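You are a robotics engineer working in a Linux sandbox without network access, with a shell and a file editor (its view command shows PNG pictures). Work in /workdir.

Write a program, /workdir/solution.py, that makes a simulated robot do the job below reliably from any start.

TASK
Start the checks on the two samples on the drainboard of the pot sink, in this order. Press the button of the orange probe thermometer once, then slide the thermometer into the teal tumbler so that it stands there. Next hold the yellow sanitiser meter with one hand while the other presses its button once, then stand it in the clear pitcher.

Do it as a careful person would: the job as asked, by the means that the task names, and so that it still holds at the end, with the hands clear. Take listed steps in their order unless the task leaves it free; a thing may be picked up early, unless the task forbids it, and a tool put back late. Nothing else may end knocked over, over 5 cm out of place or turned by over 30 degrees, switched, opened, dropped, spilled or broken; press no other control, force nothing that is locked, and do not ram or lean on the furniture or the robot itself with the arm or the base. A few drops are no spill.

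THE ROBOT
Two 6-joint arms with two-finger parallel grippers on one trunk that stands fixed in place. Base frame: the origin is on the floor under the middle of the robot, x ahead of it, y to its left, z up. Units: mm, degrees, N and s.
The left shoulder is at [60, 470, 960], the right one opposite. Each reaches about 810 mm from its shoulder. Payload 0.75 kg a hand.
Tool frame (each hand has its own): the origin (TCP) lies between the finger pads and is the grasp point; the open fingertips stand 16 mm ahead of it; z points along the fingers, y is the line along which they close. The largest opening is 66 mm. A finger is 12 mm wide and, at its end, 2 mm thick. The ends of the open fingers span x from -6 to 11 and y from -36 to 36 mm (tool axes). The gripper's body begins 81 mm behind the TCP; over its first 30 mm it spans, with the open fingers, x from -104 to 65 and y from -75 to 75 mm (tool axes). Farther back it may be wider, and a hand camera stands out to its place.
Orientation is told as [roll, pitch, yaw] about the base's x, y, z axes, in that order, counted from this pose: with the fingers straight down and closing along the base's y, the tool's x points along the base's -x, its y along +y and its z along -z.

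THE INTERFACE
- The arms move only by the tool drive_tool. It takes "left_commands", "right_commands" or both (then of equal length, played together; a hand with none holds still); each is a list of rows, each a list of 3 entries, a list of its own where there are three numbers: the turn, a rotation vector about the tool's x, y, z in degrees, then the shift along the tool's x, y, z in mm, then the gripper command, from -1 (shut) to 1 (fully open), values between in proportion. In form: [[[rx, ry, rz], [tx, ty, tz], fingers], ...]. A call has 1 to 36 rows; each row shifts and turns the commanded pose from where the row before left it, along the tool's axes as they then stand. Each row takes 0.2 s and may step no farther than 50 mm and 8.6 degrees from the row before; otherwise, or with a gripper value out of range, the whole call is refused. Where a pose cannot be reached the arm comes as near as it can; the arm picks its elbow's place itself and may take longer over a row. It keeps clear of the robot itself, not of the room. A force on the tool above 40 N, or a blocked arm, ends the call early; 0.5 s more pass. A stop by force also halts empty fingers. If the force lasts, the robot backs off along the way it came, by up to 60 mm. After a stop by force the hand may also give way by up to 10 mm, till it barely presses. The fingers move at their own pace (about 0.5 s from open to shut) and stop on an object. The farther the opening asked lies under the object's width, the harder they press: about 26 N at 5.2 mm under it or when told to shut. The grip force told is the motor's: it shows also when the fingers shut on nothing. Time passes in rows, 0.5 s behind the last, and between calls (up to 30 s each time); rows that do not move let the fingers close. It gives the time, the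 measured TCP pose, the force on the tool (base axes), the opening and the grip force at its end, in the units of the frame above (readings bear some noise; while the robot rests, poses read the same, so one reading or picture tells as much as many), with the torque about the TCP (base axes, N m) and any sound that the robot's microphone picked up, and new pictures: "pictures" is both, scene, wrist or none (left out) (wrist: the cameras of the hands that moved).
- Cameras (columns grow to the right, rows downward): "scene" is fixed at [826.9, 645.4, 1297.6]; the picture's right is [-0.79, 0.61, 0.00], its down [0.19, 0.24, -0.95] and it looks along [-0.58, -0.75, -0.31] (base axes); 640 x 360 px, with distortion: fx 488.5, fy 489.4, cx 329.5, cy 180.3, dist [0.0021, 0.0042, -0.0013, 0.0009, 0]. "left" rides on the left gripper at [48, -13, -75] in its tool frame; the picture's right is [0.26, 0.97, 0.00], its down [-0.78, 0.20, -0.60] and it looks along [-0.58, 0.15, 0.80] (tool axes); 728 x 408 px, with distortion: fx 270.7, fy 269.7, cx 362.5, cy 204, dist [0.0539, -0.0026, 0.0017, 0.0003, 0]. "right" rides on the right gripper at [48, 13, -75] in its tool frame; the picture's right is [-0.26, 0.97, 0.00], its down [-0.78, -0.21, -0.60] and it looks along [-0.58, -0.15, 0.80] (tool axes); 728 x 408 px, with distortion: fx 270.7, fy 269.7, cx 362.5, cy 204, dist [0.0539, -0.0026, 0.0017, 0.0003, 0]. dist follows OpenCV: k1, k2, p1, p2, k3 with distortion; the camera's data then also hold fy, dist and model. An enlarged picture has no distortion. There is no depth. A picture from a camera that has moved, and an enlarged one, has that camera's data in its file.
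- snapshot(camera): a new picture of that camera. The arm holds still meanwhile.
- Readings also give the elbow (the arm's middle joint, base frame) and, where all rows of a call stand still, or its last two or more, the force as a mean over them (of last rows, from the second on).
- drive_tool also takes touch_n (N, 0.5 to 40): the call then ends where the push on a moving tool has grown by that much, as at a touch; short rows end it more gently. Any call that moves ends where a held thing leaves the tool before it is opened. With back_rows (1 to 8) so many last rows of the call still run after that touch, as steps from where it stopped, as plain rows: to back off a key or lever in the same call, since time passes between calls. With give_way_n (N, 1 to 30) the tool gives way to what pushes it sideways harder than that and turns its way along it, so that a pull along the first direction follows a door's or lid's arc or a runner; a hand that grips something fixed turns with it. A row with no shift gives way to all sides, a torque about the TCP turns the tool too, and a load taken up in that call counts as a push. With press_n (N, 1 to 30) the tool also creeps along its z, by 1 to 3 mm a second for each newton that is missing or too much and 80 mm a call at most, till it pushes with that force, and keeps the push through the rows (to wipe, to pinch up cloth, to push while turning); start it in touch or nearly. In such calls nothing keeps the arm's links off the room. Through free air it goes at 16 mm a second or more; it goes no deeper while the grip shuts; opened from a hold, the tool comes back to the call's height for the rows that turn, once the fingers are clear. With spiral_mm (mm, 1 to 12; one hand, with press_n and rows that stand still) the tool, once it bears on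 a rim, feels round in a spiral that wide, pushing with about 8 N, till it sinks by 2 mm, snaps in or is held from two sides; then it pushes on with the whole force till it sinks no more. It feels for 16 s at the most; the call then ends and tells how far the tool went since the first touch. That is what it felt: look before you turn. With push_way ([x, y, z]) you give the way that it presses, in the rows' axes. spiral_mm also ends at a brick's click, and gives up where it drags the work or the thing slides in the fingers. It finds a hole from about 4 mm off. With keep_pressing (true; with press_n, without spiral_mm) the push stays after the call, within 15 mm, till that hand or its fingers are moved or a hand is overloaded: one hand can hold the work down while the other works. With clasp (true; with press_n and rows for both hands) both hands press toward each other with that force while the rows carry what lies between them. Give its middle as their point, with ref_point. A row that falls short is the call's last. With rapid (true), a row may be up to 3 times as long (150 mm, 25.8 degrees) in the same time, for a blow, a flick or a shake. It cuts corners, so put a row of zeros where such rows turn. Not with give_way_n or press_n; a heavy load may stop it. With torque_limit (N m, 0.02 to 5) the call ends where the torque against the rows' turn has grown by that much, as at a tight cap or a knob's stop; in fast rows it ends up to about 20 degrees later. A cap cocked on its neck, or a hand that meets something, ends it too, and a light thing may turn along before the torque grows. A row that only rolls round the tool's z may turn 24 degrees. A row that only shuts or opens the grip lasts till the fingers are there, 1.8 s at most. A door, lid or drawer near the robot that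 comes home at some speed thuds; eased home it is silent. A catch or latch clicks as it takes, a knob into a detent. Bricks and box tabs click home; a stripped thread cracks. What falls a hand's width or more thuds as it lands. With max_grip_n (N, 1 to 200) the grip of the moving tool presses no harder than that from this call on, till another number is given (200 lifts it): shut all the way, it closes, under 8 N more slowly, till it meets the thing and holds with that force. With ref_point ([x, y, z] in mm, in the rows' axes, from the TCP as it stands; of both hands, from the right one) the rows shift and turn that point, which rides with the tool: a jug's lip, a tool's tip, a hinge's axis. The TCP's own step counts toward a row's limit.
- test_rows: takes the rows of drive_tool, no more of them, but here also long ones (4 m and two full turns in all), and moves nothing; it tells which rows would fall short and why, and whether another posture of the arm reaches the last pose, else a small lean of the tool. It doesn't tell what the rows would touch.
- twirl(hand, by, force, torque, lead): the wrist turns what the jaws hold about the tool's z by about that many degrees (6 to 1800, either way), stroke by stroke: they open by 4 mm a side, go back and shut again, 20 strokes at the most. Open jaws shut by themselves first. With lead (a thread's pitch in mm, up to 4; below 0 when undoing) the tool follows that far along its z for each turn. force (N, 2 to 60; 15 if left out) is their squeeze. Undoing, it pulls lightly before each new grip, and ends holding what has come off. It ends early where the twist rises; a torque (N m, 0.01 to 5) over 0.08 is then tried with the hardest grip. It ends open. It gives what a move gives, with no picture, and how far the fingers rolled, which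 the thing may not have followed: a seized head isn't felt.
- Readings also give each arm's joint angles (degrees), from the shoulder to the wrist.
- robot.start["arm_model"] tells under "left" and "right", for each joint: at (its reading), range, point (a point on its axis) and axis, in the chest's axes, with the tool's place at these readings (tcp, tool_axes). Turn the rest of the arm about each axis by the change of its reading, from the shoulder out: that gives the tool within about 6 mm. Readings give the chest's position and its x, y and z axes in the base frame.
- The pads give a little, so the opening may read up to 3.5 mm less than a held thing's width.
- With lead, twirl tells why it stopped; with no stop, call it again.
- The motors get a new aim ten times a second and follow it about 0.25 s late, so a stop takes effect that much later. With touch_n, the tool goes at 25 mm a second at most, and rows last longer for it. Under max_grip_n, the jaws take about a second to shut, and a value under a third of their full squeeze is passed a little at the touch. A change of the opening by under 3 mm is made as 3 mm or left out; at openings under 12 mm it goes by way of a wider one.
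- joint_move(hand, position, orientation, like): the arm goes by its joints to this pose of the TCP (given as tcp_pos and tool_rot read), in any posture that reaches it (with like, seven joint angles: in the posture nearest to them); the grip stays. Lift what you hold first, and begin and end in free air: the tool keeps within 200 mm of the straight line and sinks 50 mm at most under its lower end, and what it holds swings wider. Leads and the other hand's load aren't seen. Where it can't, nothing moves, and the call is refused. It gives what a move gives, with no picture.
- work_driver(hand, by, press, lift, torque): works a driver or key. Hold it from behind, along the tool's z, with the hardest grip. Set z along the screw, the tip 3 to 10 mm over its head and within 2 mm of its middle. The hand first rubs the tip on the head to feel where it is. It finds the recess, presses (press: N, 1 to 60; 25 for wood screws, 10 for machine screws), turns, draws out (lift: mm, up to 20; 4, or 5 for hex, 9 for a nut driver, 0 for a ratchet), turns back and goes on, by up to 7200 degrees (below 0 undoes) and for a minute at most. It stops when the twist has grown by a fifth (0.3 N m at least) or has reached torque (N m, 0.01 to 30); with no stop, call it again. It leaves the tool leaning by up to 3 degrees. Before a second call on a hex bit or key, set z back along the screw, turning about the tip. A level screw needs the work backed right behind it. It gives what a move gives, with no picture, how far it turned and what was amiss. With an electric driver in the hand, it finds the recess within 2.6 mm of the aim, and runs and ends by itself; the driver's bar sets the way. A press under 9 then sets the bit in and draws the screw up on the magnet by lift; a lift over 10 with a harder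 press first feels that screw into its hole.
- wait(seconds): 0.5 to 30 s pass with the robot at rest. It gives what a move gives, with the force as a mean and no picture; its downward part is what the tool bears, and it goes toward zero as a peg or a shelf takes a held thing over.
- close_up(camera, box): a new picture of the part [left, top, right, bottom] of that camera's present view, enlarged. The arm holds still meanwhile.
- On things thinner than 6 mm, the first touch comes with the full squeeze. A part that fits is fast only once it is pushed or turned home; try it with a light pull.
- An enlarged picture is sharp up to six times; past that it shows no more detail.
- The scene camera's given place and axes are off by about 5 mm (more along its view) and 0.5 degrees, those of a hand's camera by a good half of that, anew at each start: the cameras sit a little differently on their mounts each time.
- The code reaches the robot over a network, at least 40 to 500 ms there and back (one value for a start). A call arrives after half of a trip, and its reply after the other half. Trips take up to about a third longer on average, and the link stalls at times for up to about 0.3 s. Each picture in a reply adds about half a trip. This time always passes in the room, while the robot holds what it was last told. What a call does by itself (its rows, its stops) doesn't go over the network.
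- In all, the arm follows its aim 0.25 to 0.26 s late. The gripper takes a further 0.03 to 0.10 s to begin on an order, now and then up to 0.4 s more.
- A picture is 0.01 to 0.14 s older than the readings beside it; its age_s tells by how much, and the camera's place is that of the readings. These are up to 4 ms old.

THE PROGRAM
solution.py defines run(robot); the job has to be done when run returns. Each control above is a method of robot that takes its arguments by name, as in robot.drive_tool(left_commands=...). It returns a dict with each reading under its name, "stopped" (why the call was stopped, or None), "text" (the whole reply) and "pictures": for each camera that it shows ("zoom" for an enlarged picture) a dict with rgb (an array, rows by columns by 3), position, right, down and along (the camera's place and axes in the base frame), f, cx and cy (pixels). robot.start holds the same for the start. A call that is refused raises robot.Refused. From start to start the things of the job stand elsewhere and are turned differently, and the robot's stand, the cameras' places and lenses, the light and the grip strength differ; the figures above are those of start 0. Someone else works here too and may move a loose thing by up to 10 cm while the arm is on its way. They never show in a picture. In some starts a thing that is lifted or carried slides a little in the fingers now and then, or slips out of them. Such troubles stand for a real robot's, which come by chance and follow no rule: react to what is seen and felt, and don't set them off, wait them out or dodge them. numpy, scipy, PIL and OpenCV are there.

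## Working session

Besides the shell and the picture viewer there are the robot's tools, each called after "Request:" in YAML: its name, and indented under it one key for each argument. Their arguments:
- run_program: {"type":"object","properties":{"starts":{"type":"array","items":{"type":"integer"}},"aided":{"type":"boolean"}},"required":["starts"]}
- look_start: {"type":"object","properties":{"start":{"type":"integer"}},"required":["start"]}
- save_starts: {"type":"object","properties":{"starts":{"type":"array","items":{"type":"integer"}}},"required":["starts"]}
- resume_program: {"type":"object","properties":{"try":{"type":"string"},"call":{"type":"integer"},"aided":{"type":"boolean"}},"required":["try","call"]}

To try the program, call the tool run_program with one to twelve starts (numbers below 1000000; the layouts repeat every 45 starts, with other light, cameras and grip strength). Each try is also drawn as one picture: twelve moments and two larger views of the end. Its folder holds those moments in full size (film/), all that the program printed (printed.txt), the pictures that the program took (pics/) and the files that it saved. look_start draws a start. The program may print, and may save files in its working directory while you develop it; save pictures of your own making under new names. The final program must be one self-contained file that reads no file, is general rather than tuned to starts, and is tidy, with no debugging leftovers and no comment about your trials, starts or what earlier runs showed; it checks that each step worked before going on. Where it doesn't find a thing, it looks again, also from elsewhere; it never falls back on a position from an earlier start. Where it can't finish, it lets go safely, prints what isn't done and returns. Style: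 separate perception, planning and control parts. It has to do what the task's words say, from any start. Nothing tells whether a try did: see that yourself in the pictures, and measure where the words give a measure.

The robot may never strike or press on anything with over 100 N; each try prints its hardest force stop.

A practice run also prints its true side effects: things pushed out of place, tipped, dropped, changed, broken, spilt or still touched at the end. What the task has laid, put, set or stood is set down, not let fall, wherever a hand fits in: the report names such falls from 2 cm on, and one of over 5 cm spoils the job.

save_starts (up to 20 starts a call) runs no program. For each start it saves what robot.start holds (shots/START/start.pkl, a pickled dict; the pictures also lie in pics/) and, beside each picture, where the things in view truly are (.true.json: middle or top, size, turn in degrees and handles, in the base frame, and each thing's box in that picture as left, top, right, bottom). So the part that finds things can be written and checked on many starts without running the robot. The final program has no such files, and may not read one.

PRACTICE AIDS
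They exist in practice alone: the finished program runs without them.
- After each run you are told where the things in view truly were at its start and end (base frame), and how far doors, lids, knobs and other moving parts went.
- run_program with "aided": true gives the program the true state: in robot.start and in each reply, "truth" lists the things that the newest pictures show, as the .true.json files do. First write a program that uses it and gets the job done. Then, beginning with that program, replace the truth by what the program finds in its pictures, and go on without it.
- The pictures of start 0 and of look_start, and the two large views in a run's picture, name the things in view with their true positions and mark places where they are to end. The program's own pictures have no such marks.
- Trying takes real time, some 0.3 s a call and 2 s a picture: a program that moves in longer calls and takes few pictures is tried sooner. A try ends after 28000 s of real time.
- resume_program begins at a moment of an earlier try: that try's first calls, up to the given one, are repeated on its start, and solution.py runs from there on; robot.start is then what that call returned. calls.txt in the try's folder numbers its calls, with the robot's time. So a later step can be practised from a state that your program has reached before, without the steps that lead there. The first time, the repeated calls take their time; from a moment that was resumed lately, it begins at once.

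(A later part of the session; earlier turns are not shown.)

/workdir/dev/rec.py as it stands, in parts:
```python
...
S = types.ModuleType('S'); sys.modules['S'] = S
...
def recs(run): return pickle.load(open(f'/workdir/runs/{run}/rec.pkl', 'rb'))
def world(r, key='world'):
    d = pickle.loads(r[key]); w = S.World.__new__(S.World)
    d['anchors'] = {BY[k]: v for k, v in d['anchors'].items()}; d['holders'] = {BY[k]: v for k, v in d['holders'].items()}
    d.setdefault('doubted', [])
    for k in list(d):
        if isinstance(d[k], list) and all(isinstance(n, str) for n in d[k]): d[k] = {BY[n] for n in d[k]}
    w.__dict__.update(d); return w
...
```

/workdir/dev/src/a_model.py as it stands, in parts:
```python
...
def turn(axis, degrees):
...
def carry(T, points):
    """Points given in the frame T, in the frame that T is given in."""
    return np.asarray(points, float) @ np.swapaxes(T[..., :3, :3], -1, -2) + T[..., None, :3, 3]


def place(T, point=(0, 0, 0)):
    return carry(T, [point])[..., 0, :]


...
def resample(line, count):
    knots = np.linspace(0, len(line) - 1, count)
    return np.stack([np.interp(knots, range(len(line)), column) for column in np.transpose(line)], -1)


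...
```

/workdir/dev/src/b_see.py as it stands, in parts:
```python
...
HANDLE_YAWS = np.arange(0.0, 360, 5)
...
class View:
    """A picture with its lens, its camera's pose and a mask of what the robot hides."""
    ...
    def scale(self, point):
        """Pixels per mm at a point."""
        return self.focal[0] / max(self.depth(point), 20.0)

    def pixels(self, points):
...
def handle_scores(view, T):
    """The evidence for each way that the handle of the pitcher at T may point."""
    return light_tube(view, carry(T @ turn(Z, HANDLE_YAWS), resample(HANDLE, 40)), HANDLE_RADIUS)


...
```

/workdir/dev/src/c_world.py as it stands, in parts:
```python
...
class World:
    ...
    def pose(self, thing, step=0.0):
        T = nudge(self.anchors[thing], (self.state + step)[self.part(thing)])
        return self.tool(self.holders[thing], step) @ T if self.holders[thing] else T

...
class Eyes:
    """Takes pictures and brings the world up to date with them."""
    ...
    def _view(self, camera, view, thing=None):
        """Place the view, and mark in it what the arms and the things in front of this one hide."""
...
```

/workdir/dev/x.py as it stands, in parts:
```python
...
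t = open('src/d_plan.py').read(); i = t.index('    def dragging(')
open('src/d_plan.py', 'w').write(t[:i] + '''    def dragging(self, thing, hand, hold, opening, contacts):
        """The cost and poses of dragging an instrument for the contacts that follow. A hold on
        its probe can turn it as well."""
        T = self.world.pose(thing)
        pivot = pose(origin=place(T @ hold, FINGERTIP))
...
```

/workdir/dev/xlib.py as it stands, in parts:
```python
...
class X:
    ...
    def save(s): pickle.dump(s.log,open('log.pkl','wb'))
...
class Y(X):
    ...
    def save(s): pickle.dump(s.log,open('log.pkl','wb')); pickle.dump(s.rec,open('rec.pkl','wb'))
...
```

Request:
run_program:
  starts: [24,27,28,32,33,34,0,12,18,46,49,50]
  aided: true

```text
start 24: the program ran to its end; ended at 337 s after 157 calls; force stops 0; side effects: none; picture: runs/028_start24/film.png
truly, at the start (base frame, mm): probe thermometer on key middle [475.0, -129.0, 922.0], slid to -0.0 (shut 0.0, open 4.0); probe thermometer middle [567.0, -122.0, 904.0], turned 95.0 degrees; teal cup top [430.0, 239.0, 897.0], turned -154.0 degrees; sanitiser meter middle [409.0, 27.0, 904.0], turned -95.0 degrees; sanitiser meter on key middle [505.0, 18.0, 922.0], slid to -0.0 (shut 0.0, open 4.0); pitcher sink top [380.0, -245.0, 897.0], turned 0.0 degrees; pitcher middle [412.0, -245.0, 977.0], turned 0.0 degrees; tumbler middle [430.0, 239.0, 956.0], turned -154.0 degrees
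truly, at the end (base frame, mm): probe thermometer on key middle [441.0, 218.0, 1102.0], slid to -0.0 (shut 0.0, open 4.0); probe thermometer middle [436.0, 228.0, 1009.0], turned -153.0 degrees; teal cup top [430.0, 239.0, 897.0], turned -154.0 degrees; sanitiser meter middle [383.0, -233.0, 1004.0], turned -15.0 degrees; sanitiser meter on key middle [392.0, -202.0, 1097.0], slid to -0.0 (shut 0.0, open 4.0); pitcher middle [412.0, -245.0, 977.0], turned 0.0 degrees; tumbler middle [430.0, 239.0, 956.0], turned -154.0 degrees
truly, parts that move: probe thermometer on key slides from 0 (shut) to 4 (open) mm: -0 at the start, -0 to 4 on the way, -0 at the end; sanitiser meter on key slides from 0 (shut) to 4 (open) mm: -0 at the start, -0 to 4 on the way, -0 at the end

start 27: the program ran to its end; ended at 366 s after 169 calls; force stops 0; side effects: none; picture: runs/028_start27/film.png
truly, at the start (base frame, mm): probe thermometer on key middle [626.0, -142.0, 922.0], slid to -0.0 (shut 0.0, open 4.0); probe thermometer middle [559.0, -78.0, 904.0], turned -134.0 degrees; teal cup top [422.0, 134.0, 897.0], turned 170.0 degrees; sanitiser meter middle [380.0, -133.0, 904.0], turned 180.0 degrees; sanitiser meter on key middle [380.0, -229.0, 922.0], slid to -0.0 (shut 0.0, open 4.0); pitcher middle [412.0, -354.0, 977.0], turned 0.0 degrees; tumbler middle [422.0, 134.0, 956.0], turned 170.0 degrees
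truly, at the end (base frame, mm): probe thermometer on key middle [436.0, 154.0, 1103.0], slid to -0.0 (shut 0.0, open 4.0); probe thermometer middle [431.0, 144.0, 1009.0], turned -47.0 degrees; teal cup top [422.0, 134.0, 897.0], turned 170.0 degrees; sanitiser meter middle [383.0, -343.0, 1004.0], turned -25.0 degrees; sanitiser meter on key middle [397.0, -314.0, 1097.0], slid to -0.0 (shut 0.0, open 4.0); pitcher middle [412.0, -354.0, 977.0], turned 0.0 degrees; tumbler middle [422.0, 134.0, 956.0], turned 170.0 degrees
truly, parts that move: probe thermometer on key slides from 0 (shut) to 4 (open) mm: -0 at the start, -0 to 3.6 on the way, -0 at the end; sanitiser meter on key slides from 0 (shut) to 4 (open) mm: -0 at the start, -0 to 3.6 on the way, -0 at the end
Trouble: the right arm stopped: stopped in row 7 (right hand): the held thing left the tool; the commanded pose is now the measured one
Trouble: the right arm stopped: stopped in row 1 (right hand): the held thing left the tool; the commanded pose is now the measured one
Trouble: the right arm stopped: stopped in row 5 (right hand): the held thing left the tool; the commanded pose is now the measured one

start 28: the program ran to its end; ended at 285 s after 133 calls; force stops 0; side effects: none; picture: runs/028_start28/film.png
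truly, at the start (base frame, mm): probe thermometer on key middle [510.0, 96.0, 922.0], slid to -0.0 (shut 0.0, open 4.0); probe thermometer middle [602.0, 102.0, 904.0], turned 94.0 degrees; teal cup top [522.0, 211.0, 897.0], turned -178.0 degrees; sanitiser meter middle [485.0, -28.0, 904.0], turned 75.0 degrees; sanitiser meter on key middle [392.0, -3.0, 922.0], slid to -0.0 (shut 0.0, open 4.0); tumbler middle [522.0, 211.0, 956.0], turned -178.0 degrees; pitcher middle [554.0, -188.0, 977.0], turned -20.0 degrees
truly, at the end (base frame, mm): probe thermometer on key middle [534.0, 190.0, 1103.0], slid to -0.0 (shut 0.0, open 4.0); probe thermometer middle [528.0, 200.0, 1009.0], turned -145.0 degrees; teal cup top [522.0, 211.0, 897.0], turned -178.0 degrees; sanitiser meter middle [531.0, -167.0, 1004.0], turned -30.0 degrees; sanitiser meter on key middle [548.0, -139.0, 1097.0], slid to -0.0 (shut 0.0, open 4.0); tumbler middle [522.0, 211.0, 956.0], turned -178.0 degrees; pitcher middle [554.0, -188.0, 977.0], turned -20.0 degrees
truly, parts that move: probe thermometer on key slides from 0 (shut) to 4 (open) mm: -0 at the start, -0 to 4 on the way, -0 at the end; sanitiser meter on key slides from 0 (shut) to 4 (open) mm: -0 at the start, -0 to 4 on the way, -0 at the end

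start 32: the program ran to its end; ended at 157 s after 52 calls; force stops 0; side effects: none; picture: runs/028_start32/film.png
truly, at the start (base frame, mm): probe thermometer on key middle [451.0, 5.0, 922.0], slid to -0.0 (shut 0.0, open 4.0); probe thermometer middle [531.0, 52.0, 904.0], turned 120.0 degrees; teal cup top [432.0, 335.0, 897.0], turned -37.0 degrees; sanitiser meter middle [380.0, 111.0, 904.0], turned 180.0 degrees; sanitiser meter on key middle [380.0, 14.0, 922.0], slid to -0.0 (shut 0.0, open 4.0); pitcher middle [359.0, -132.0, 977.0], turned 176.0 degrees; tumbler middle [432.0, 335.0, 956.0], turned -37.0 degrees
truly, at the end (base frame, mm): probe thermometer on key middle [463.0, -64.0, 922.0], slid to -0.0 (shut 0.0, open 4.0); probe thermometer middle [555.0, -49.0, 904.0], turned 99.0 degrees; teal cup top [432.0, 335.0, 897.0], turned -37.0 degrees; sanitiser meter middle [380.0, 111.0, 904.0], turned 180.0 degrees; sanitiser meter on key middle [380.0, 14.0, 922.0], slid to -0.0 (shut 0.0, open 4.0); tumbler middle [432.0, 335.0, 956.0], turned -37.0 degrees; pitcher middle [359.0, -132.0, 977.0], turned 176.0 degrees
truly, parts that move: probe thermometer on key slides from 0 (shut) to 4 (open) mm: -0 at the start, -0 to -0 on the way, -0 at the end; sanitiser meter on key slides from 0 (shut) to 4 (open) mm: -0 at the start, -0 to -0 on the way, -0 at the end
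Trouble: the thermometer is not where it was
Trouble: no way to drag the thermometer
Trouble: no hand gets at the thermometer
Trouble: no hand gets at the thermometer
Trouble: no hand gets at the thermometer
Trouble: no hand gets at the thermometer
Trouble: no hand gets at the thermometer
Trouble: no hand gets at the thermometer
Trouble: no hand gets at the thermometer
Not done: press the thermometer's button; stand the thermometer in the tumbler; press the meter's button; stand the meter in the pitcher

start 33: the program ran to its end; ended at 273 s after 133 calls; force stops 0; side effects: none; picture: runs/028_start33/film.png
truly, at the start (base frame, mm): probe thermometer on key middle [587.0, 112.0, 922.0], slid to -0.0 (shut 0.0, open 4.0); probe thermometer middle [571.0, 21.0, 904.0], turned -10.0 degrees; teal cup top [316.0, 221.0, 897.0], turned 50.0 degrees; sanitiser meter middle [422.0, 50.0, 904.0], turned 4.0 degrees; sanitiser meter on key middle [415.0, 147.0, 922.0], slid to -0.0 (shut 0.0, open 4.0); tumbler middle [316.0, 221.0, 956.0], turned 50.0 degrees; pitcher middle [388.0, -210.0, 977.0], turned -57.0 degrees
truly, at the end (base frame, mm): probe thermometer middle [328.0, 223.0, 1009.0], turned -83.0 degrees; teal cup top [316.0, 221.0, 897.0], turned 50.0 degrees; sanitiser meter middle [382.0, -184.0, 1004.0], turned -91.0 degrees; sanitiser meter on key middle [415.0, -185.0, 1097.0], slid to -0.0 (shut 0.0, open 4.0); tumbler middle [316.0, 221.0, 956.0], turned 50.0 degrees; pitcher middle [388.0, -210.0, 977.0], turned -57.0 degrees
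truly, parts that move: probe thermometer on key slides from 0 (shut) to 4 (open) mm: -0 at the start, -0 to 3.1 on the way, -0 at the end; sanitiser meter on key slides from 0 (shut) to 4 (open) mm: -0 at the start, -0 to 3.1 on the way, -0 at the end

start 34: the program ran to its end; ended at 298 s after 148 calls; force stops 0; side effects: none; picture: runs/028_start34/film.png
truly, at the start (base frame, mm): probe thermometer on key middle [623.0, 146.0, 922.0], slid to -0.0 (shut 0.0, open 4.0); probe thermometer middle [594.0, 58.0, 904.0], turned -18.0 degrees; teal cup top [330.0, 261.0, 897.0], turned -162.0 degrees; sanitiser meter middle [397.0, 33.0, 904.0], turned -101.0 degrees; sanitiser meter on key middle [492.0, 15.0, 922.0], slid to -0.0 (shut 0.0, open 4.0); pitcher middle [412.0, -142.0, 977.0], turned 0.0 degrees; tumbler middle [330.0, 261.0, 956.0], turned -162.0 degrees
truly, at the end (base frame, mm): probe thermometer on key middle [350.0, 272.0, 1102.0], slid to -0.0 (shut 0.0, open 4.0); probe thermometer middle [337.0, 271.0, 1009.0], turned -39.0 degrees; sanitiser meter middle [383.0, -130.0, 1004.0], turned -14.0 degrees; sanitiser meter on key middle [391.0, -99.0, 1097.0], slid to -0.0 (shut 0.0, open 4.0); tumbler middle [329.0, 261.0, 956.0], turned -163.0 degrees; pitcher middle [412.0, -142.0, 977.0], turned 0.0 degrees
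truly, parts that move: probe thermometer on key slides from 0 (shut) to 4 (open) mm: -0 at the start, -0 to 3.3 on the way, -0 at the end; sanitiser meter on key slides from 0 (shut) to 4 (open) mm: -0 at the start, -0 to 3 on the way, -0 at the end

start 0: the program ran to its end; ended at 312 s after 143 calls; force stops 0; side effects: none; picture: runs/028_start0/film.png
truly, at the start (base frame, mm): probe thermometer on key middle [553.0, -213.0, 922.0], slid to -0.0 (shut 0.0, open 4.0); probe thermometer middle [586.0, -127.0, 904.0], turned 159.0 degrees; teal cup top [333.0, 206.0, 897.0], turned 26.0 degrees; sanitiser meter middle [381.0, -34.0, 904.0], turned 35.0 degrees; sanitiser meter on key middle [326.0, 46.0, 922.0], slid to -0.0 (shut 0.0, open 4.0); pitcher middle [412.0, -240.0, 977.0], turned 0.0 degrees; tumbler middle [333.0, 206.0, 956.0], turned 26.0 degrees
truly, at the end (base frame, mm): probe thermometer on key middle [338.0, 149.0, 1092.0], slid to -0.0 (shut 0.0, open 4.0); probe thermometer middle [335.0, 194.0, 1009.0], turned 8.0 degrees; teal cup top [333.0, 206.0, 897.0], turned 26.0 degrees; sanitiser meter middle [379.0, -229.0, 1004.0], turned 1.0 degrees; sanitiser meter on key middle [379.0, -197.0, 1097.0], slid to -0.0 (shut 0.0, open 4.0); pitcher middle [412.0, -240.0, 977.0], turned 0.0 degrees; tumbler middle [333.0, 206.0, 956.0], turned 26.0 degrees
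truly, parts that move: probe thermometer on key slides from 0 (shut) to 4 (open) mm: -0 at the start, -0 to 4 on the way, -0 at the end; sanitiser meter on key slides from 0 (shut) to 4 (open) mm: -0 at the start, -0 to 3.1 on the way, -0 at the end

start 12: the program ran to its end; ended at 385 s after 169 calls; force stops 0; side effects: none; picture: runs/028_start12/film.png
truly, at the start (base frame, mm): probe thermometer on key middle [567.0, 58.0, 922.0], slid to -0.0 (shut 0.0, open 4.0); probe thermometer middle [510.0, 131.0, 904.0], turned -142.0 degrees; teal cup top [338.0, 231.0, 897.0], turned -29.0 degrees; sanitiser meter middle [363.0, 21.0, 904.0], turned -3.0 degrees; sanitiser meter on key middle [368.0, 118.0, 922.0], slid to -0.0 (shut 0.0, open 4.0); tumbler middle [338.0, 231.0, 956.0], turned -29.0 degrees; pitcher middle [365.0, -180.0, 977.0], turned 0.0 degrees; round tub middle [753.0, 130.0, 947.0], turned -90.0 degrees
truly, at the end (base frame, mm): probe thermometer middle [337.0, 219.0, 1009.0], turned 175.0 degrees; teal cup top [338.0, 231.0, 897.0], turned -29.0 degrees; sanitiser meter middle [339.0, -169.0, 1004.0], turned -9.0 degrees; sanitiser meter on key middle [342.0, -136.0, 1097.0], slid to -0.0 (shut 0.0, open 4.0); tumbler middle [338.0, 231.0, 956.0], turned -29.0 degrees; pitcher middle [365.0, -180.0, 977.0], turned 0.0 degrees
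truly, parts that move: probe thermometer on key slides from 0 (shut) to 4 (open) mm: -0 at the start, -0 to 2.5 on the way, -0 at the end; sanitiser meter on key slides from 0 (shut) to 4 (open) mm: -0 at the start, -0 to 2.7 on the way, -0 at the end
Trouble: the meter is not where it was

start 18: the program ran to its end; ended at 310 s after 163 calls; force stops 0; side effects: none; picture: runs/028_start18/film.png
truly, at the start (base frame, mm): probe thermometer on key middle [697.0, 239.0, 922.0], slid to -0.0 (shut 0.0, open 4.0); probe thermometer middle [633.0, 172.0, 904.0], turned -44.0 degrees; teal cup top [356.0, 272.0, 897.0], turned -171.0 degrees; sanitiser meter middle [460.0, 192.0, 904.0], turned 180.0 degrees; sanitiser meter on key middle [460.0, 95.0, 922.0], slid to -0.0 (shut 0.0, open 4.0); pitcher middle [394.0, -52.0, 977.0], turned -85.0 degrees; tumbler middle [356.0, 272.0, 956.0], turned -171.0 degrees
truly, at the end (base frame, mm): probe thermometer middle [368.0, 278.0, 1009.0], turned -70.0 degrees; teal cup top [356.0, 272.0, 897.0], turned -171.0 degrees; sanitiser meter middle [396.0, -31.0, 1004.0], turned -165.0 degrees; sanitiser meter on key middle [405.0, -63.0, 1097.0], slid to -0.0 (shut 0.0, open 4.0); tumbler middle [356.0, 272.0, 956.0], turned -171.0 degrees; pitcher middle [394.0, -52.0, 977.0], turned -85.0 degrees
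truly, parts that move: probe thermometer on key slides from 0 (shut) to 4 (open) mm: -0 at the start, -0 to 4 on the way, -0 at the end; sanitiser meter on key slides from 0 (shut) to 4 (open) mm: -0 at the start, -0 to 4 on the way, -0 at the end

start 46: the program ran to its end; ended at 445 s after 192 calls; force stops 0; side effects: none; picture: runs/028_start46/film.png
truly, at the start (base frame, mm): probe thermometer on key middle [514.0, 250.0, 922.0], slid to -0.0 (shut 0.0, open 4.0); probe thermometer middle [554.0, 166.0, 904.0], turned 25.0 degrees; teal cup top [392.0, 332.0, 897.0], turned -180.0 degrees; sanitiser meter middle [423.0, 99.0, 904.0], turned 178.0 degrees; sanitiser meter on key middle [420.0, 3.0, 922.0], slid to -0.0 (shut 0.0, open 4.0); tumbler middle [392.0, 332.0, 956.0], turned -180.0 degrees; pitcher middle [450.0, -115.0, 977.0], turned 9.0 degrees
truly, at the end (base frame, mm): probe thermometer on key middle [393.0, 308.0, 1102.0], slid to -0.0 (shut 0.0, open 4.0); probe thermometer middle [393.0, 319.0, 1009.0], turned -178.0 degrees; teal cup top [392.0, 332.0, 897.0], turned -180.0 degrees; sanitiser meter middle [429.0, -116.0, 1004.0], turned -76.0 degrees; sanitiser meter on key middle [460.0, -108.0, 1097.0], slid to -0.0 (shut 0.0, open 4.0); tumbler middle [392.0, 332.0, 956.0], turned -180.0 degrees; pitcher middle [450.0, -115.0, 977.0], turned 9.0 degrees
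truly, parts that move: probe thermometer on key slides from 0 (shut) to 4 (open) mm: -0 at the start, -0 to 4 on the way, -0 at the end; sanitiser meter on key slides from 0 (shut) to 4 (open) mm: -0 at the start, -0 to 2.5 on the way, -0 at the end
Trouble: the meter is not where it was
Trouble: the right hand does not see the meter
Trouble: the right arm stopped: stopped in row 1 (right hand): the held thing left the tool; the commanded pose is now the measured one

start 49: the program ran to its end; ended at 343 s after 144 calls; force stops 0; side effects: none; picture: runs/028_start49/film.png
truly, at the start (base frame, mm): probe thermometer on key middle [548.0, 145.0, 922.0], slid to -0.0 (shut 0.0, open 4.0); probe thermometer middle [557.0, 53.0, 904.0], turned 5.0 degrees; teal cup top [471.0, 249.0, 897.0], turned -35.0 degrees; sanitiser meter middle [361.0, 42.0, 904.0], turned 143.0 degrees; sanitiser meter on key middle [303.0, -35.0, 922.0], slid to -0.0 (shut 0.0, open 4.0); pitcher middle [412.0, -143.0, 977.0], turned 0.0 degrees; tumbler middle [471.0, 249.0, 956.0], turned -35.0 degrees
truly, at the end (base frame, mm): probe thermometer middle [459.0, 247.0, 1009.0], turned -80.0 degrees; teal cup top [471.0, 249.0, 897.0], turned -35.0 degrees; sanitiser meter middle [392.0, -140.0, 1004.0], turned -74.0 degrees; sanitiser meter on key middle [423.0, -131.0, 1097.0], slid to -0.0 (shut 0.0, open 4.0); tumbler middle [471.0, 249.0, 956.0], turned -35.0 degrees; pitcher middle [412.0, -143.0, 977.0], turned 0.0 degrees
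truly, parts that move: probe thermometer on key slides from 0 (shut) to 4 (open) mm: -0 at the start, -0 to 2.7 on the way, -0 at the end; sanitiser meter on key slides from 0 (shut) to 4 (open) mm: -0 at the start, -0 to 3.5 on the way, -0 at the end
Trouble: the thermometer's button did not click

start 50: the program ran to its end; ended at 388 s after 177 calls; force stops 0; side effects: none; picture: runs/028_start50/film.png
truly, at the start (base frame, mm): probe thermometer on key middle [666.0, 177.0, 922.0], slid to -0.0 (shut 0.0, open 4.0); probe thermometer middle [585.0, 133.0, 904.0], turned -61.0 degrees; teal cup top [514.0, 294.0, 897.0], turned -5.0 degrees; sanitiser meter middle [401.0, 195.0, 904.0], turned 164.0 degrees; sanitiser meter on key middle [374.0, 102.0, 922.0], slid to -0.0 (shut 0.0, open 4.0); pitcher sink top [557.0, -161.0, 897.0], turned -20.0 degrees; tumbler middle [514.0, 294.0, 956.0], turned -5.0 degrees; pitcher middle [587.0, -172.0, 977.0], turned -20.0 degrees
truly, at the end (base frame, mm): probe thermometer on key middle [519.0, 272.0, 1103.0], slid to -0.0 (shut 0.0, open 4.0); probe thermometer middle [518.0, 282.0, 1009.0], turned -164.0 degrees; teal cup top [514.0, 294.0, 897.0], turned -5.0 degrees; sanitiser meter middle [567.0, -156.0, 1004.0], turned -74.0 degrees; sanitiser meter on key middle [599.0, -148.0, 1097.0], slid to -0.0 (shut 0.0, open 4.0); tumbler middle [514.0, 294.0, 956.0], turned -5.0 degrees; pitcher middle [587.0, -172.0, 977.0], turned -20.0 degrees
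truly, parts that move: probe thermometer on key slides from 0 (shut) to 4 (open) mm: -0 at the start, -0 to 4 on the way, -0 at the end; sanitiser meter on key slides from 0 (shut) to 4 (open) mm: -0 at the start, -0 to 3.6 on the way, -0 at the end
Trouble: the left arm stopped: stopped in row 13 (left hand): the held thing left the tool; the commanded pose is now the measured one
Trouble: the left arm stopped: stopped in row 1 (left hand): the held thing left the tool; the commanded pose is now the measured one
```

```bash
cd /workdir/dev && grep -v "park\|locate\|travel\|tumbler\|see scene meter\|next_step" ../runs/028_start32/dev.txt | sed -n 1,75p | cut -c1-170
```

```text
[0 0] survey
[1 2]   drive l 4 [ 314.2  260.1 1122.6] q [40 -8 87  0 96 39] F 15 w 65.9   
[2 3]   drive r 4 [ 257.1 -121.8 1170.3] q [ 60  10  56   0 109  60] F 22 w 65.9   
[3 3]   see scene thermometer True  (q0.81 d[ 0  0 -9 -1  0  0] ok) (q0.81 d[ 0  0 -9 -1  0  0] ok) err [-15.2 -11.9  -0. ] [-15.1 -12.7  -0. ]
[3 3]   see scene pitcher True  (q0.77 d[ 0  0 -6  6 -2  0] ok) (q0.77 d[ 0  0 -6  6 -2  0] ok) err [-15.4  -1. ] yaw 176.0 handle 65.0 (0.3) n43
[4 10]   drive l 19 [ 288.4  350.9 1209.1] q [ 16 -27  90  16  97 -35] F 14 w 65.9   
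[5 15]   drive r 24 [ 289.3 -350.  1208. ] q [ 16 -26  90  16  97 -35] F 13 w 65.9   
[6 15]   see scene thermometer True  (q0.83 d[ 7  7 -5 -2 -1  0] ok) err [-16.1 -14.5   0. ] [-16.  -15.4  -0. ]
[6 15]   see scene pitcher True  (q0.77 d[ -7 -25 -11   5  -3   0] ok) err [-15.4  -1. ] yaw 176.0 handle 65.0 (0.3) n43
[8 15]   see scene thermometer True  (q0.81 d[ 7  8 -7 -1 -2 -2] ok) err [-14.9 -15.3   0. ] [-13.6 -18.3  -0.1]
[10 15]   see scene pitcher True  (q0.51 d[ -6 -10   0   0   0   0] ok) err [-17.1  -7.5] yaw 176.0 handle 65.0 (0.7) n13
[11 15]   see left thermometer True  (q0.86 d[-1 -2 -8 -3 -1  0] ok) err [-10.1 -14.9   0. ] [ -9.1 -17.5  -0.1]
[11 15]   see left meter True  (q0.78 d[ 2  1 -2 -1 -2 -1] ok) err [-11.1 -13.3   0. ] [-10.8 -13.8  -0.1]
[11 15]   see left pitcher False  err [-11.6  -7.4] yaw 176.0
[12 15]   see right thermometer False  err [ -9.7 -14.2   0. ] [ -8.6 -16.8  -0.1]
[12 15]   see right meter False  err [-11.1 -13.3   0. ] [-10.8 -13.8  -0.1]
[12 15]   see right pitcher True  (q0.83 d[ 3 18  6  3 -2  0] ok) err [-11.   -6.4] yaw 176.0 handle 65.0 (0.7) n14
[13 15]   see scene thermometer True  (q0.82 d[ 13  14 -10  -1  -1   0] ok) err [ -9.3 -14.4   0. ] [ -8.3 -16.8  -0.1]
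[13 15]   see scene pitcher True  (q0.72 d[ -1 -14  -8   4  -3   0] ok) err [-10.4  -6.7] yaw 176.0 handle 65.0 (1.0) n8
[14 15]   see scene thermometer True  (q0.84 d[12 13 -9 -1 -1  0] ok) err [ -9.6 -14.6   0. ] [ -8.6 -17.   -0.1]
[14 15]   see scene pitcher True  (q0.73 d[ -5 -21 -11   5  -2   0] ok) err [-10.4  -6.7] yaw 176.0 handle 65.0 (1.0) n8
[14 15] press thermometer
[14 15]   choose left 1.4 tip[36.9  2.9 26.3] b-25 s13 w70 A
[14 15]   choose left 1.4 tip[36.9  2.9 26.3] b-25 s13 w70 A
[15 26]   drive l 2 [ 287.4  351.4 1208.1] q [ 16 -27  90  16  97 -35] F 4 w 1.2   
[16 34]   drive l 36 [ 436.7  104.9 1080.8] q [33 16 73 32 68 96] F 18 w 1.2   
[17 38]   drive l 16 [ 447.8   31.5 1014.4] q [ 38  28  68  37  60 135] F 21 w 1.2   
[18 38]   see left thermometer True  (q0.84 d[ -8 -11   7   1  -2   0] ok) err [-7.1 -6.1  0.1] [-6.2 -8.3 -0.1]
[19 41]   drive l 4 [ 448.9   45.2 1023.8] q [ 37  26  70  38  61 134] F 22 w 1.2   
[19 41]   settled 1.7 [ 0.8 -0.1 -1.4  0.3 -0.   0.3]
[20 43]   drive l 7 [448.7  38.6 972.7] q [ 37  29  75  41  55 128] F 8 w 1.2   
[20 43]   settled 2.1 [-1.4 -0.8  1.4 -0.  -0.1 -0.1]
[21 43]   see left thermometer True  (q0.91 d[ 0  0  4 -3  1  0] ok) (q0.91 d[ 0  0  4 -3  1  0] ok) err [-7.7 -9.5  0. ] [ -7.2 -11.1   0. ]
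[21 43] TROUBLE the thermometer is not where it was
[22 45]   drive l 2 [448.1  38.8 971.8] q [ 37  29  75  41  55 128] F 7 w 1.2   
[23 48]   drive l 8 [ 447.    43.6 1024.6] q [ 37  26  69  38  62 134] F 9 w 1.2   
[24 56]   drive l 36 [ 349.3  290.2 1190. ] q [ 20 -15  86  21  88   3] F 16 w 1.2   
[25 60]   drive l 16 [ 292.2  352.3 1208.1] q [ 15 -27  90  16  96 -35] F 13 w 1.2   
[26 62]   drive l 2 [ 291.9  352.4 1207.9] q [ 15 -27  90  15  96 -35] F 8 w 65.9   
[27 62]   see scene thermometer True  (q0.88 d[ 5 18 -9 -4 -1 -3] ok) err [-7.7 -9.5  0. ] [ -7.2 -11.1   0. ]
[27 62]   see scene pitcher True  (q0.75 d[ -3 -13  -7   5  -2   0] ok) err [-6.  3.] yaw 176.0 handle 65.0 (1.0) n8
[27 62] press thermometer
[27 62]   choose None inf 
[27 62]   choose None inf 
[27 62]   choose right 8.1 tip[-160.    -2.5   -3.2] b36 s-38 w0 B
[27 62]   choose right 5.9 tip[-2.1 -9.5 -1.7] b-15 s-38 w-21 A-90
[27 62] drag thermometer
[27 62]   choose right 8.1 tip[-160.    -2.5   -3.2] b36 s-38 w0 B
[28 70]   drive r 2 [ 287.3 -351.  1208.6] q [ 15 -27  90  16  97 -35] F 11 w 53.8   
[29 78]   drive r 36 [ 656.  -114.  1042.4] q [  27   41   47   22   43 -152] F 25 w 53.8   
[30 80]   drive r 7 [619.  -75.9 979.9] q [  30   44   50   27   45 -160] F 5 w 53.8   
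[31 80]   see right thermometer True  (q0.69 d[-9 -7  4 -1 -2  0] ok) err [ 0.8 -4.4  0. ] [ 1.1 -4.4  0. ]
[32 83]   drive r 4 [628.8 -70.5 983. ] q [  30   48   42   26   50 -157] F 29 w 53.8   
[32 83]   settled 1.8 [ 1.   0.7  1.3 -0.3  0.  -0.4]
[33 85]   drive r 7 [631.2 -65.3 934.3] q [  30   50   47   30   43 -161] F 7 w 53.8   
[33 85]   settled 3.4 [-2.   2.1  1.8 -0.  -0.1  0.4]
[34 85]   see right thermometer True  (q0.72 d[ 0  0  1 -1 -1  1] ok) err [ 1.1 -4.5  0. ] [ 1.3 -4.3  0. ]
[35 87]   drive r 2 [630.9 -65.1 933.1] q [  30   50   47   30   43 -161] F 7 w 21.1   
[36 88]   drive r 2 [632.8 -65.7 936.4] q [  30   50   46   29   44 -161] F 28 w 21.1   
[36 88]   settled 1.1 [ 0.8  0.4 -0.5 -0.1  0.1 -0.1]
[37 91]   drive r 7 [646.9 -43.4 915.4] q [  31   61   30   26   48 -156] F 31 w 21.1   
[38 92]   drive r 2 [647.2 -43.1 915.4] q [  31   61   30   27   48 -157] F 27 w 20.7   
[38 92]   settled 2.4 [ 1.7 -1.3 -0.7  0.5 -0.   0.1]
[39 93]   drive r 2 [647.5 -44.  913. ] q [  31   61   30   27   48 -157] F 8 w 3.1   
[39 93] TROUBLE no way to drag the thermometer
[40 95]   drive r 2 [647.6 -44.2 912.6] q [  30   61   30   27   48 -157] F 8 w 3.1   
[41 96]   drive r 2 [646.8 -41.  914.6] q [  31   61   30   28   47 -157] F 5 w 18.3   
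[42 100]   drive r 15 [626.6 -72.  983.9] q [  29   47   44   27   49 -158] F 8 w 19.1   
[43 108]   drive r 36 [ 407.9 -294.8 1212.7] q [ 16  -9  78  23  82 -69] F 15 w 19.1   
[44 112]   drive r 13 [ 285.7 -348.7 1209.5] q [ 15 -27  90  18  97 -34] F 12 w 19.1   
[45 114]   drive r 2 [ 285.6 -348.7 1209.3] q [ 15 -27  90  18  97 -34] F 3 w 65.9   
[46 114]   see scene thermometer True  (q0.88 d[ 7 17 -8 -4 -1 -3] ok) err [ 2.1 -5.5  0. ] [ 1.3 -5.3  0. ]
[46 114]   see scene pitcher True  (q0.82 d[ 1 -3 -3  6 -2  0] ok) err [1.2 6.7] yaw 176.0 handle 65.0 (1.0) n8
[46 114] press thermometer
[46 114]   choose None inf 
```

View /workdir/runs/028_start32/film.png

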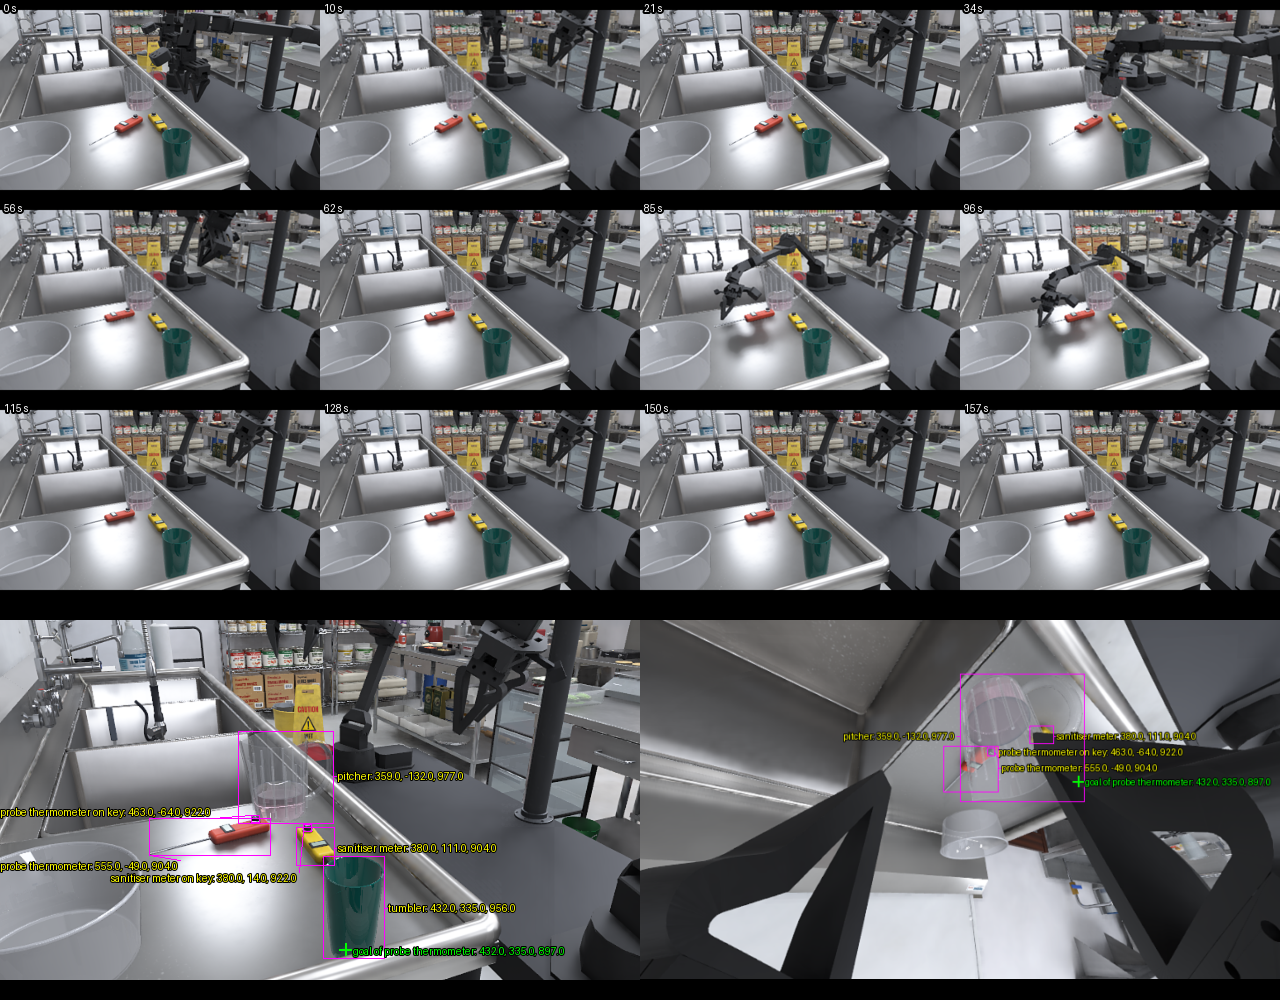

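```bash
cd /workdir && for d in runs/02[3578]_*; do echo -n "$d "; grep "handle" $d/dev.txt | awk '{n=substr($1,2)+0} n<=15{l=$0} {last=$0} END{sub(/.*yaw/,"",l); sub(/.*yaw/,"",last); print l " | " last}'; done | cut -c6-; cd dev; sed -n 1,309p src/a_model.py | grep -n -i "handle\|spout\|tub_" 
```

```text
023_start13  180.0 handle 180.0 (1.8) n1 |  180.0 handle 180.0 (2.6) n1
023_start25  0.0 handle 0.0 (1.5) n1 |  0.0 handle 0.0 (2.3) n1
023_start26  63.0 handle 60.0 (1.8) n2 |  63.0 handle 60.0 (1.8) n2
023_start3 [14 15]   see scene pitcher True  (q0.91 d[13 -1 12  1  0  0] ok)  handle 35.0 (1.7) n1 | [164 405]   see scene pitcher True  (q0.95 d[22 -1 19  3  1  0] ok)  handle 35.0 (2.0) n1
025_start10  -8.0 handle 355.0 (2.5) n2 |  -8.0 handle 355.0 (3.7) n1
025_start11  0.0 handle 355.0 (2.7) n3 |  0.0 handle 355.0 (4.5) n3
025_start14  148.0 handle 150.0 (1.8) n1 |  148.0 handle 150.0 (2.5) n2
025_start15  0.0 handle 0.0 (1.6) n1 |  0.0 handle 0.0 (2.5) n1
025_start2  0.0 handle 0.0 (0.9) n5 |  0.0 handle 0.0 (1.6) n2
025_start26  63.0 handle 60.0 (1.8) n2 |  62.0 handle 60.0 (2.3) n3
025_start29  0.0 handle 0.0 (2.0) n1 |  0.0 handle 0.0 (3.2) n1
025_start30  0.0 handle 0.0 (2.4) n3 |  0.0 handle 0.0 (2.4) n3
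025_start31  -2.0 handle 0.0 (2.5) n2 |  -2.0 handle 0.0 (2.5) n2
025_start6  0.0 handle 0.0 (2.6) n2 |  0.0 handle 0.0 (4.0) n1
025_start7  0.0 handle 150.0 (1.1) n5 |  0.0 handle 150.0 (1.7) n2
025_start8  0.0 handle 275.0 (1.1) n8 |  0.0 handle 275.0 (1.7) n3
027_start16  169.0 handle 105.0 (1.6) n2 |  169.0 handle 105.0 (3.0) n1
027_start19  2.0 handle 0.0 (3.4) n2 |  2.0 handle 0.0 (4.9) n2
027_start20  18.0 handle 20.0 (2.0) n2 |  18.0 handle 20.0 (3.9) n2
027_start21  0.0 handle 0.0 (2.7) n2 |  0.0 handle 0.0 (4.2) n2
027_start22  -14.0 handle 305.0 (1.3) n5 |  -14.0 handle 345.0 (2.0) n2
027_start23  -176.0 handle 150.0 (1.1) n8 |  -176.0 handle 145.0 (1.9) n4
027_start30  0.0 handle 355.0 (2.4) n2 |  0.0 handle 355.0 (4.5) n2
027_start31  -2.0 handle 0.0 (2.4) n3 |  -2.0 handle 355.0 (3.7) n3
028_start0  0.0 handle 0.0 (2.8) n2 |  0.0 handle 0.0 (4.3) n2
028_start12  0.0 handle 0.0 (1.4) n1 |  0.0 handle 0.0 (2.1) n1
028_start18  -85.0 handle 155.0 (1.4) n1 |  -85.0 handle 155.0 (2.2) n1
028_start24  0.0 handle 5.0 (1.6) n2 |  0.0 handle 0.0 (2.3) n2
028_start27  0.0 handle 0.0 (1.7) n2 |  0.0 handle 0.0 (2.9) n1
028_start28  -20.0 handle 340.0 (2.6) n1 |  -20.0 handle 340.0 (3.7) n1
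028_start32  176.0 handle 65.0 (1.0) n8 |  176.0 handle 65.0 (1.0) n8
028_start33  -57.0 handle 305.0 (1.5) n2 |  -57.0 handle 305.0 (2.2) n2
028_start34  0.0 handle 0.0 (1.8) n1 |  0.0 handle 0.0 (2.7) n1
028_start46  9.0 handle 10.0 (2.6) n2 |  9.0 handle 10.0 (3.7) n2
028_start49  0.0 handle 0.0 (1.7) n5 |  0.0 handle 0.0 (2.9) n2
028_start50  -20.0 handle 340.0 (2.5) n1 |  -20.0 handle 340.0 (2.6) n1
216:TUB_HEIGHT, TUB_RADIUS = 108.0, 115.0
224:# A vessel's frame lies in the middle of its foot, z up; the pitcher's handle is on its x.
226:HANDLE = np.array([(65, 0, 152), (90, 0, 153), (103, 0, 146), (112, 0, 132), (116, 0, 112),
228:HANDLE_RADIUS = 7.5
229:SPOUT = (-70.0, 0.0, 165.0)
```

```bash
cd /workdir/dev && cat > t62.py <<'E'
"""t62.py RUN : handle scores per pitcher look, and enlarged crops"""
from rec import *
import cv2
run=sys.argv[1]; ims=[]
for r in recs(run):
    if r['thing']!='pitcher' or not r['found']: continue
    w0,w=world(r),world(r,'after'); d=w.handle_scores-w0.handle_scores
    if not d.any(): continue
    e=S.Eyes(None,w); v=e._view(r['cam'],S.View(r['pic'],np.eye(4)),S.PITCHER)
    ty=[t['yaw'] for t in r['truth'] if t['name']=='pitcher']; ty=ty[0] if ty else 176
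    print(r['n'],r['cam'],'best',S.HANDLE_YAWS[d.argmax()],round(d.max(),2),'true',ty,round(d[int(round(ty/5))%72],2))
    im=r['pic']['rgb'].copy(); T=w.pose(S.PITCHER); c=v.pixels(S.place(T)+[0,0,80]); h=150*v.scale(S.place(T))
    k=200/h; M=np.array([[k,0,200-k*c[0]],[0,k,200-k*c[1]]]); im=cv2.warpAffine(im,M,(400,400),flags=cv2.INTER_CUBIC)
    for y,col in ((S.HANDLE_YAWS[w.handle_scores.argmax()],(255,0,0)),(ty,(0,255,0))):
        P=v.pixels(S.carry(T@S.turn(2,y),S.resample(S.HANDLE,12)))*k+M[:,2]
        for p in P: cv2.circle(im,tuple(p.astype(int)),1,col,-1)
    ims.append(im)
ims=ims[:8]
while len(ims)%4: ims.append(ims[0]*0)
cv2.imwrite('m.png',np.vstack([np.hstack(ims[i:i+4]) for i in range(0,len(ims),4)])[...,::-1])
E
python3 t62.py 028_start32
```

```text
3 scene best 65.0 0.33 true 176.0 -0.03
10 scene best 65.0 0.37 true 176.0 0.21
12 right best 175.0 0.38 true 176.0 0.38
13 scene best 65.0 0.32 true 176.0 0.11
```

View /workdir/dev/m.png

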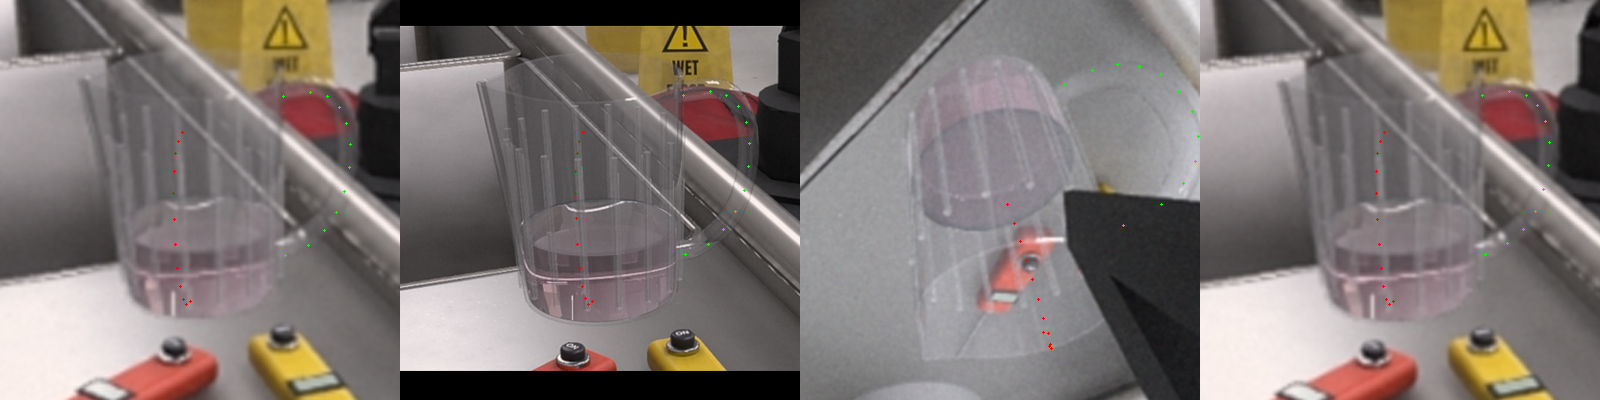

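```bash
cd /workdir/dev && for r in 025_start7 025_start8 027_start16 028_start18; do echo $r; python3 t62.py $r | head -4; cp m.png m_$r.png; done; python3 -c "
from PIL import Image
ims=[Image.open(f'm_{r}.png').crop((0,0,1600,400)) for r in '025_start7 025_start8 027_start16 028_start18'.split()]
c=Image.new('RGB',(1600,1600))
for i,a in enumerate(ims): c.paste(a,(0,400*i))
c.save('m.png')"; rm m_0*.png; sed -n 208,309p src/a_model.py
```

```text
025_start7
3 scene best 5.0 0.36 true 0.0 0.35
10 scene best 150.0 0.33 true 0.0 0.25
12 right best 65.0 0.3 true 0.0 0.1
13 scene best 150.0 0.29 true 0.0 0.25
025_start8
3 scene best 305.0 0.33 true 0.0 0.21
10 scene best 355.0 0.37 true 0.0 0.09
12 right best 0.0 0.44 true 0.0 0.44
13 scene best 305.0 0.4 true 0.0 0.11
027_start16
3 scene best 105.0 0.52 true 169.0 0.03
10 scene best 285.0 0.44 true 169.0 0.21
11 left best 85.0 0.39 true 169.0 0.0
12 right best 170.0 0.56 true 169.0 0.56
028_start18
3 scene best 155.0 0.4 true -85.0 0.1
10 scene best 155.0 0.32 true -85.0 0.13
11 left best 330.0 0.25 true -85.0 0.0
12 right best 275.0 0.39 true -85.0 0.39


# --- The things ---

# The board's frame lies in its front left corner, under the middle of its rolled rims; x runs to
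# the back and y to the left. The sink begins at its right edge, and a clear tub stands at its back.
BOARD_Z, BOARD_WIDTH = 893.0, 605.0
RIM_HEIGHT, RIM_RADIUS = 32.0, 19.0
TUB_HEIGHT, TUB_RADIUS = 108.0, 115.0

# An instrument's frame lies in the middle of its body: x runs from the probe to the button's
# end, z out of the face with the button and the display.
BODY = np.array([60.0, 19.0, 11.0])
KEY_TOP = (35.0, 0.0, 23.0)
DISPLAY_X = -25.0

# A vessel's frame lies in the middle of its foot, z up; the pitcher's handle is on its x.
VESSEL_FLOOR = 4.0
HANDLE = np.array([(65, 0, 152), (90, 0, 153), (103, 0, 146), (112, 0, 132), (116, 0, 112),
                   (115, 0, 90), (110, 0, 67), (100, 0, 49), (86, 0, 35), (64, 0, 28)], float)
HANDLE_RADIUS = 7.5
SPOUT = (-70.0, 0.0, 165.0)


@dataclass(frozen=True)
class Shape:
    """A convex part. colour is 1 where it has the thing's colour, -1 where it is a patch
    without that colour, and 0 where it only hides other outlines."""
    points: np.ndarray
    colour: int
    samples: int


@dataclass(frozen=True)
class Instrument:
    name: str
    colour: str
    tip_x: float
    probe_radius: float

    @cached_property
    def shapes(self):
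        a, b = np.radians(grid(range(0, 91, 18), range(0, 91, 18)))
        corner = BODY - (8, 8, 8.3) + 8 * np.c_[np.cos(a) * np.cos(b), np.sin(a) * np.cos(b), np.sin(b)]
        body = np.concatenate([corner * signs for signs in product((-1, 1), repeat=3)])
        x, top = KEY_TOP[X], KEY_TOP[Z]
        bezel = np.r_[ring(10.4, 11, x), ring(10.4, 15.2, x)]
        key = np.r_[ring(7.7, 12, x), ring(7.7, top - 1.8, x), ring(6.2, top - 0.3, x)]
        display = np.c_[tuple(grid((DISPLAY_X - 10.3, DISPLAY_X + 10.3), (-17, 17), (10.5, 12.4)))]
        radius = self.probe_radius + 1
        probe = np.r_[ring(radius, -BODY[X] + 1), ring(radius, self.tip_x)][:, ::-1]
        return [Shape(body, 1, 120), Shape(bezel, -1, 30), Shape(key, -1, 24),
                Shape(display, -1, 40), Shape(probe, 0, 0)]

    @cached_property
    def balls(self):
        body = [(x, y, 0, 13) for x in (-49, -25, 0, 25, 49) for y in (-8, 8)]
        radius = self.probe_radius + 1
        probe = [(x, 0, 0, radius) for x in np.linspace(self.tip_x + radius, -70, 7)]
        return np.array(body + probe + [(KEY_TOP[X], 0, 15, 9)], float)

    @cached_property
    def footprint(self):
        return np.array([(self.tip_x, 0, 0)] + [BODY * (x, y, 0) for x in (-1, 1) for y in (-1, 1)])

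    def lying(self, roll):
        """Its pose when it lies on a level top, turned about its x by roll."""
        face = turn(X, roll)
        return shift(z=-np.min([carry(face, s.points)[..., Z].min(-1) for s in self.shapes], 0)) @ face

    def standing(self, facing, tip_out, tip_height, lean):
        """Its pose with the probe down. The tip lies tip_out toward facing, and it leans back."""
        return turn(Z, facing) @ shift(tip_out, 0, tip_height) @ turn(Y, -90 - lean) @ shift(-self.tip_x)


@dataclass(frozen=True)
class Vessel:
    """coloured gives the coloured part's (radius, z) at both ends. rest tells how far off the
    middle an instrument is let go: at its tip, and the other way at the rim."""
    name: str
    colour: str
    radius: float
    height: float
    coloured: tuple
    rest: tuple

    @cached_property
    def shapes(self):
        return [Shape(np.concatenate([ring(r, z, count=36) for r, z in self.coloured]), 1, 100)]

    @cached_property
    def footprint(self):
        return ring(self.coloured[0][0], 0, count=8)


THERMOMETER = Instrument("thermometer", "orange", tip_x=-175.0, probe_radius=2.0)
METER = Instrument("meter", "yellow", tip_x=-183.0, probe_radius=6.5)
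TUMBLER = Vessel("tumbler", "teal", 38.0, 125.0, coloured=((28.5, 1), (38, 125)), rest=(14, 12))
PITCHER = Vessel("pitcher", "pink", 64.0, 167.0, coloured=((51, 4), (54, 54)), rest=(24, 38))
THINGS = (TUMBLER, THERMOMETER, METER, PITCHER)
```

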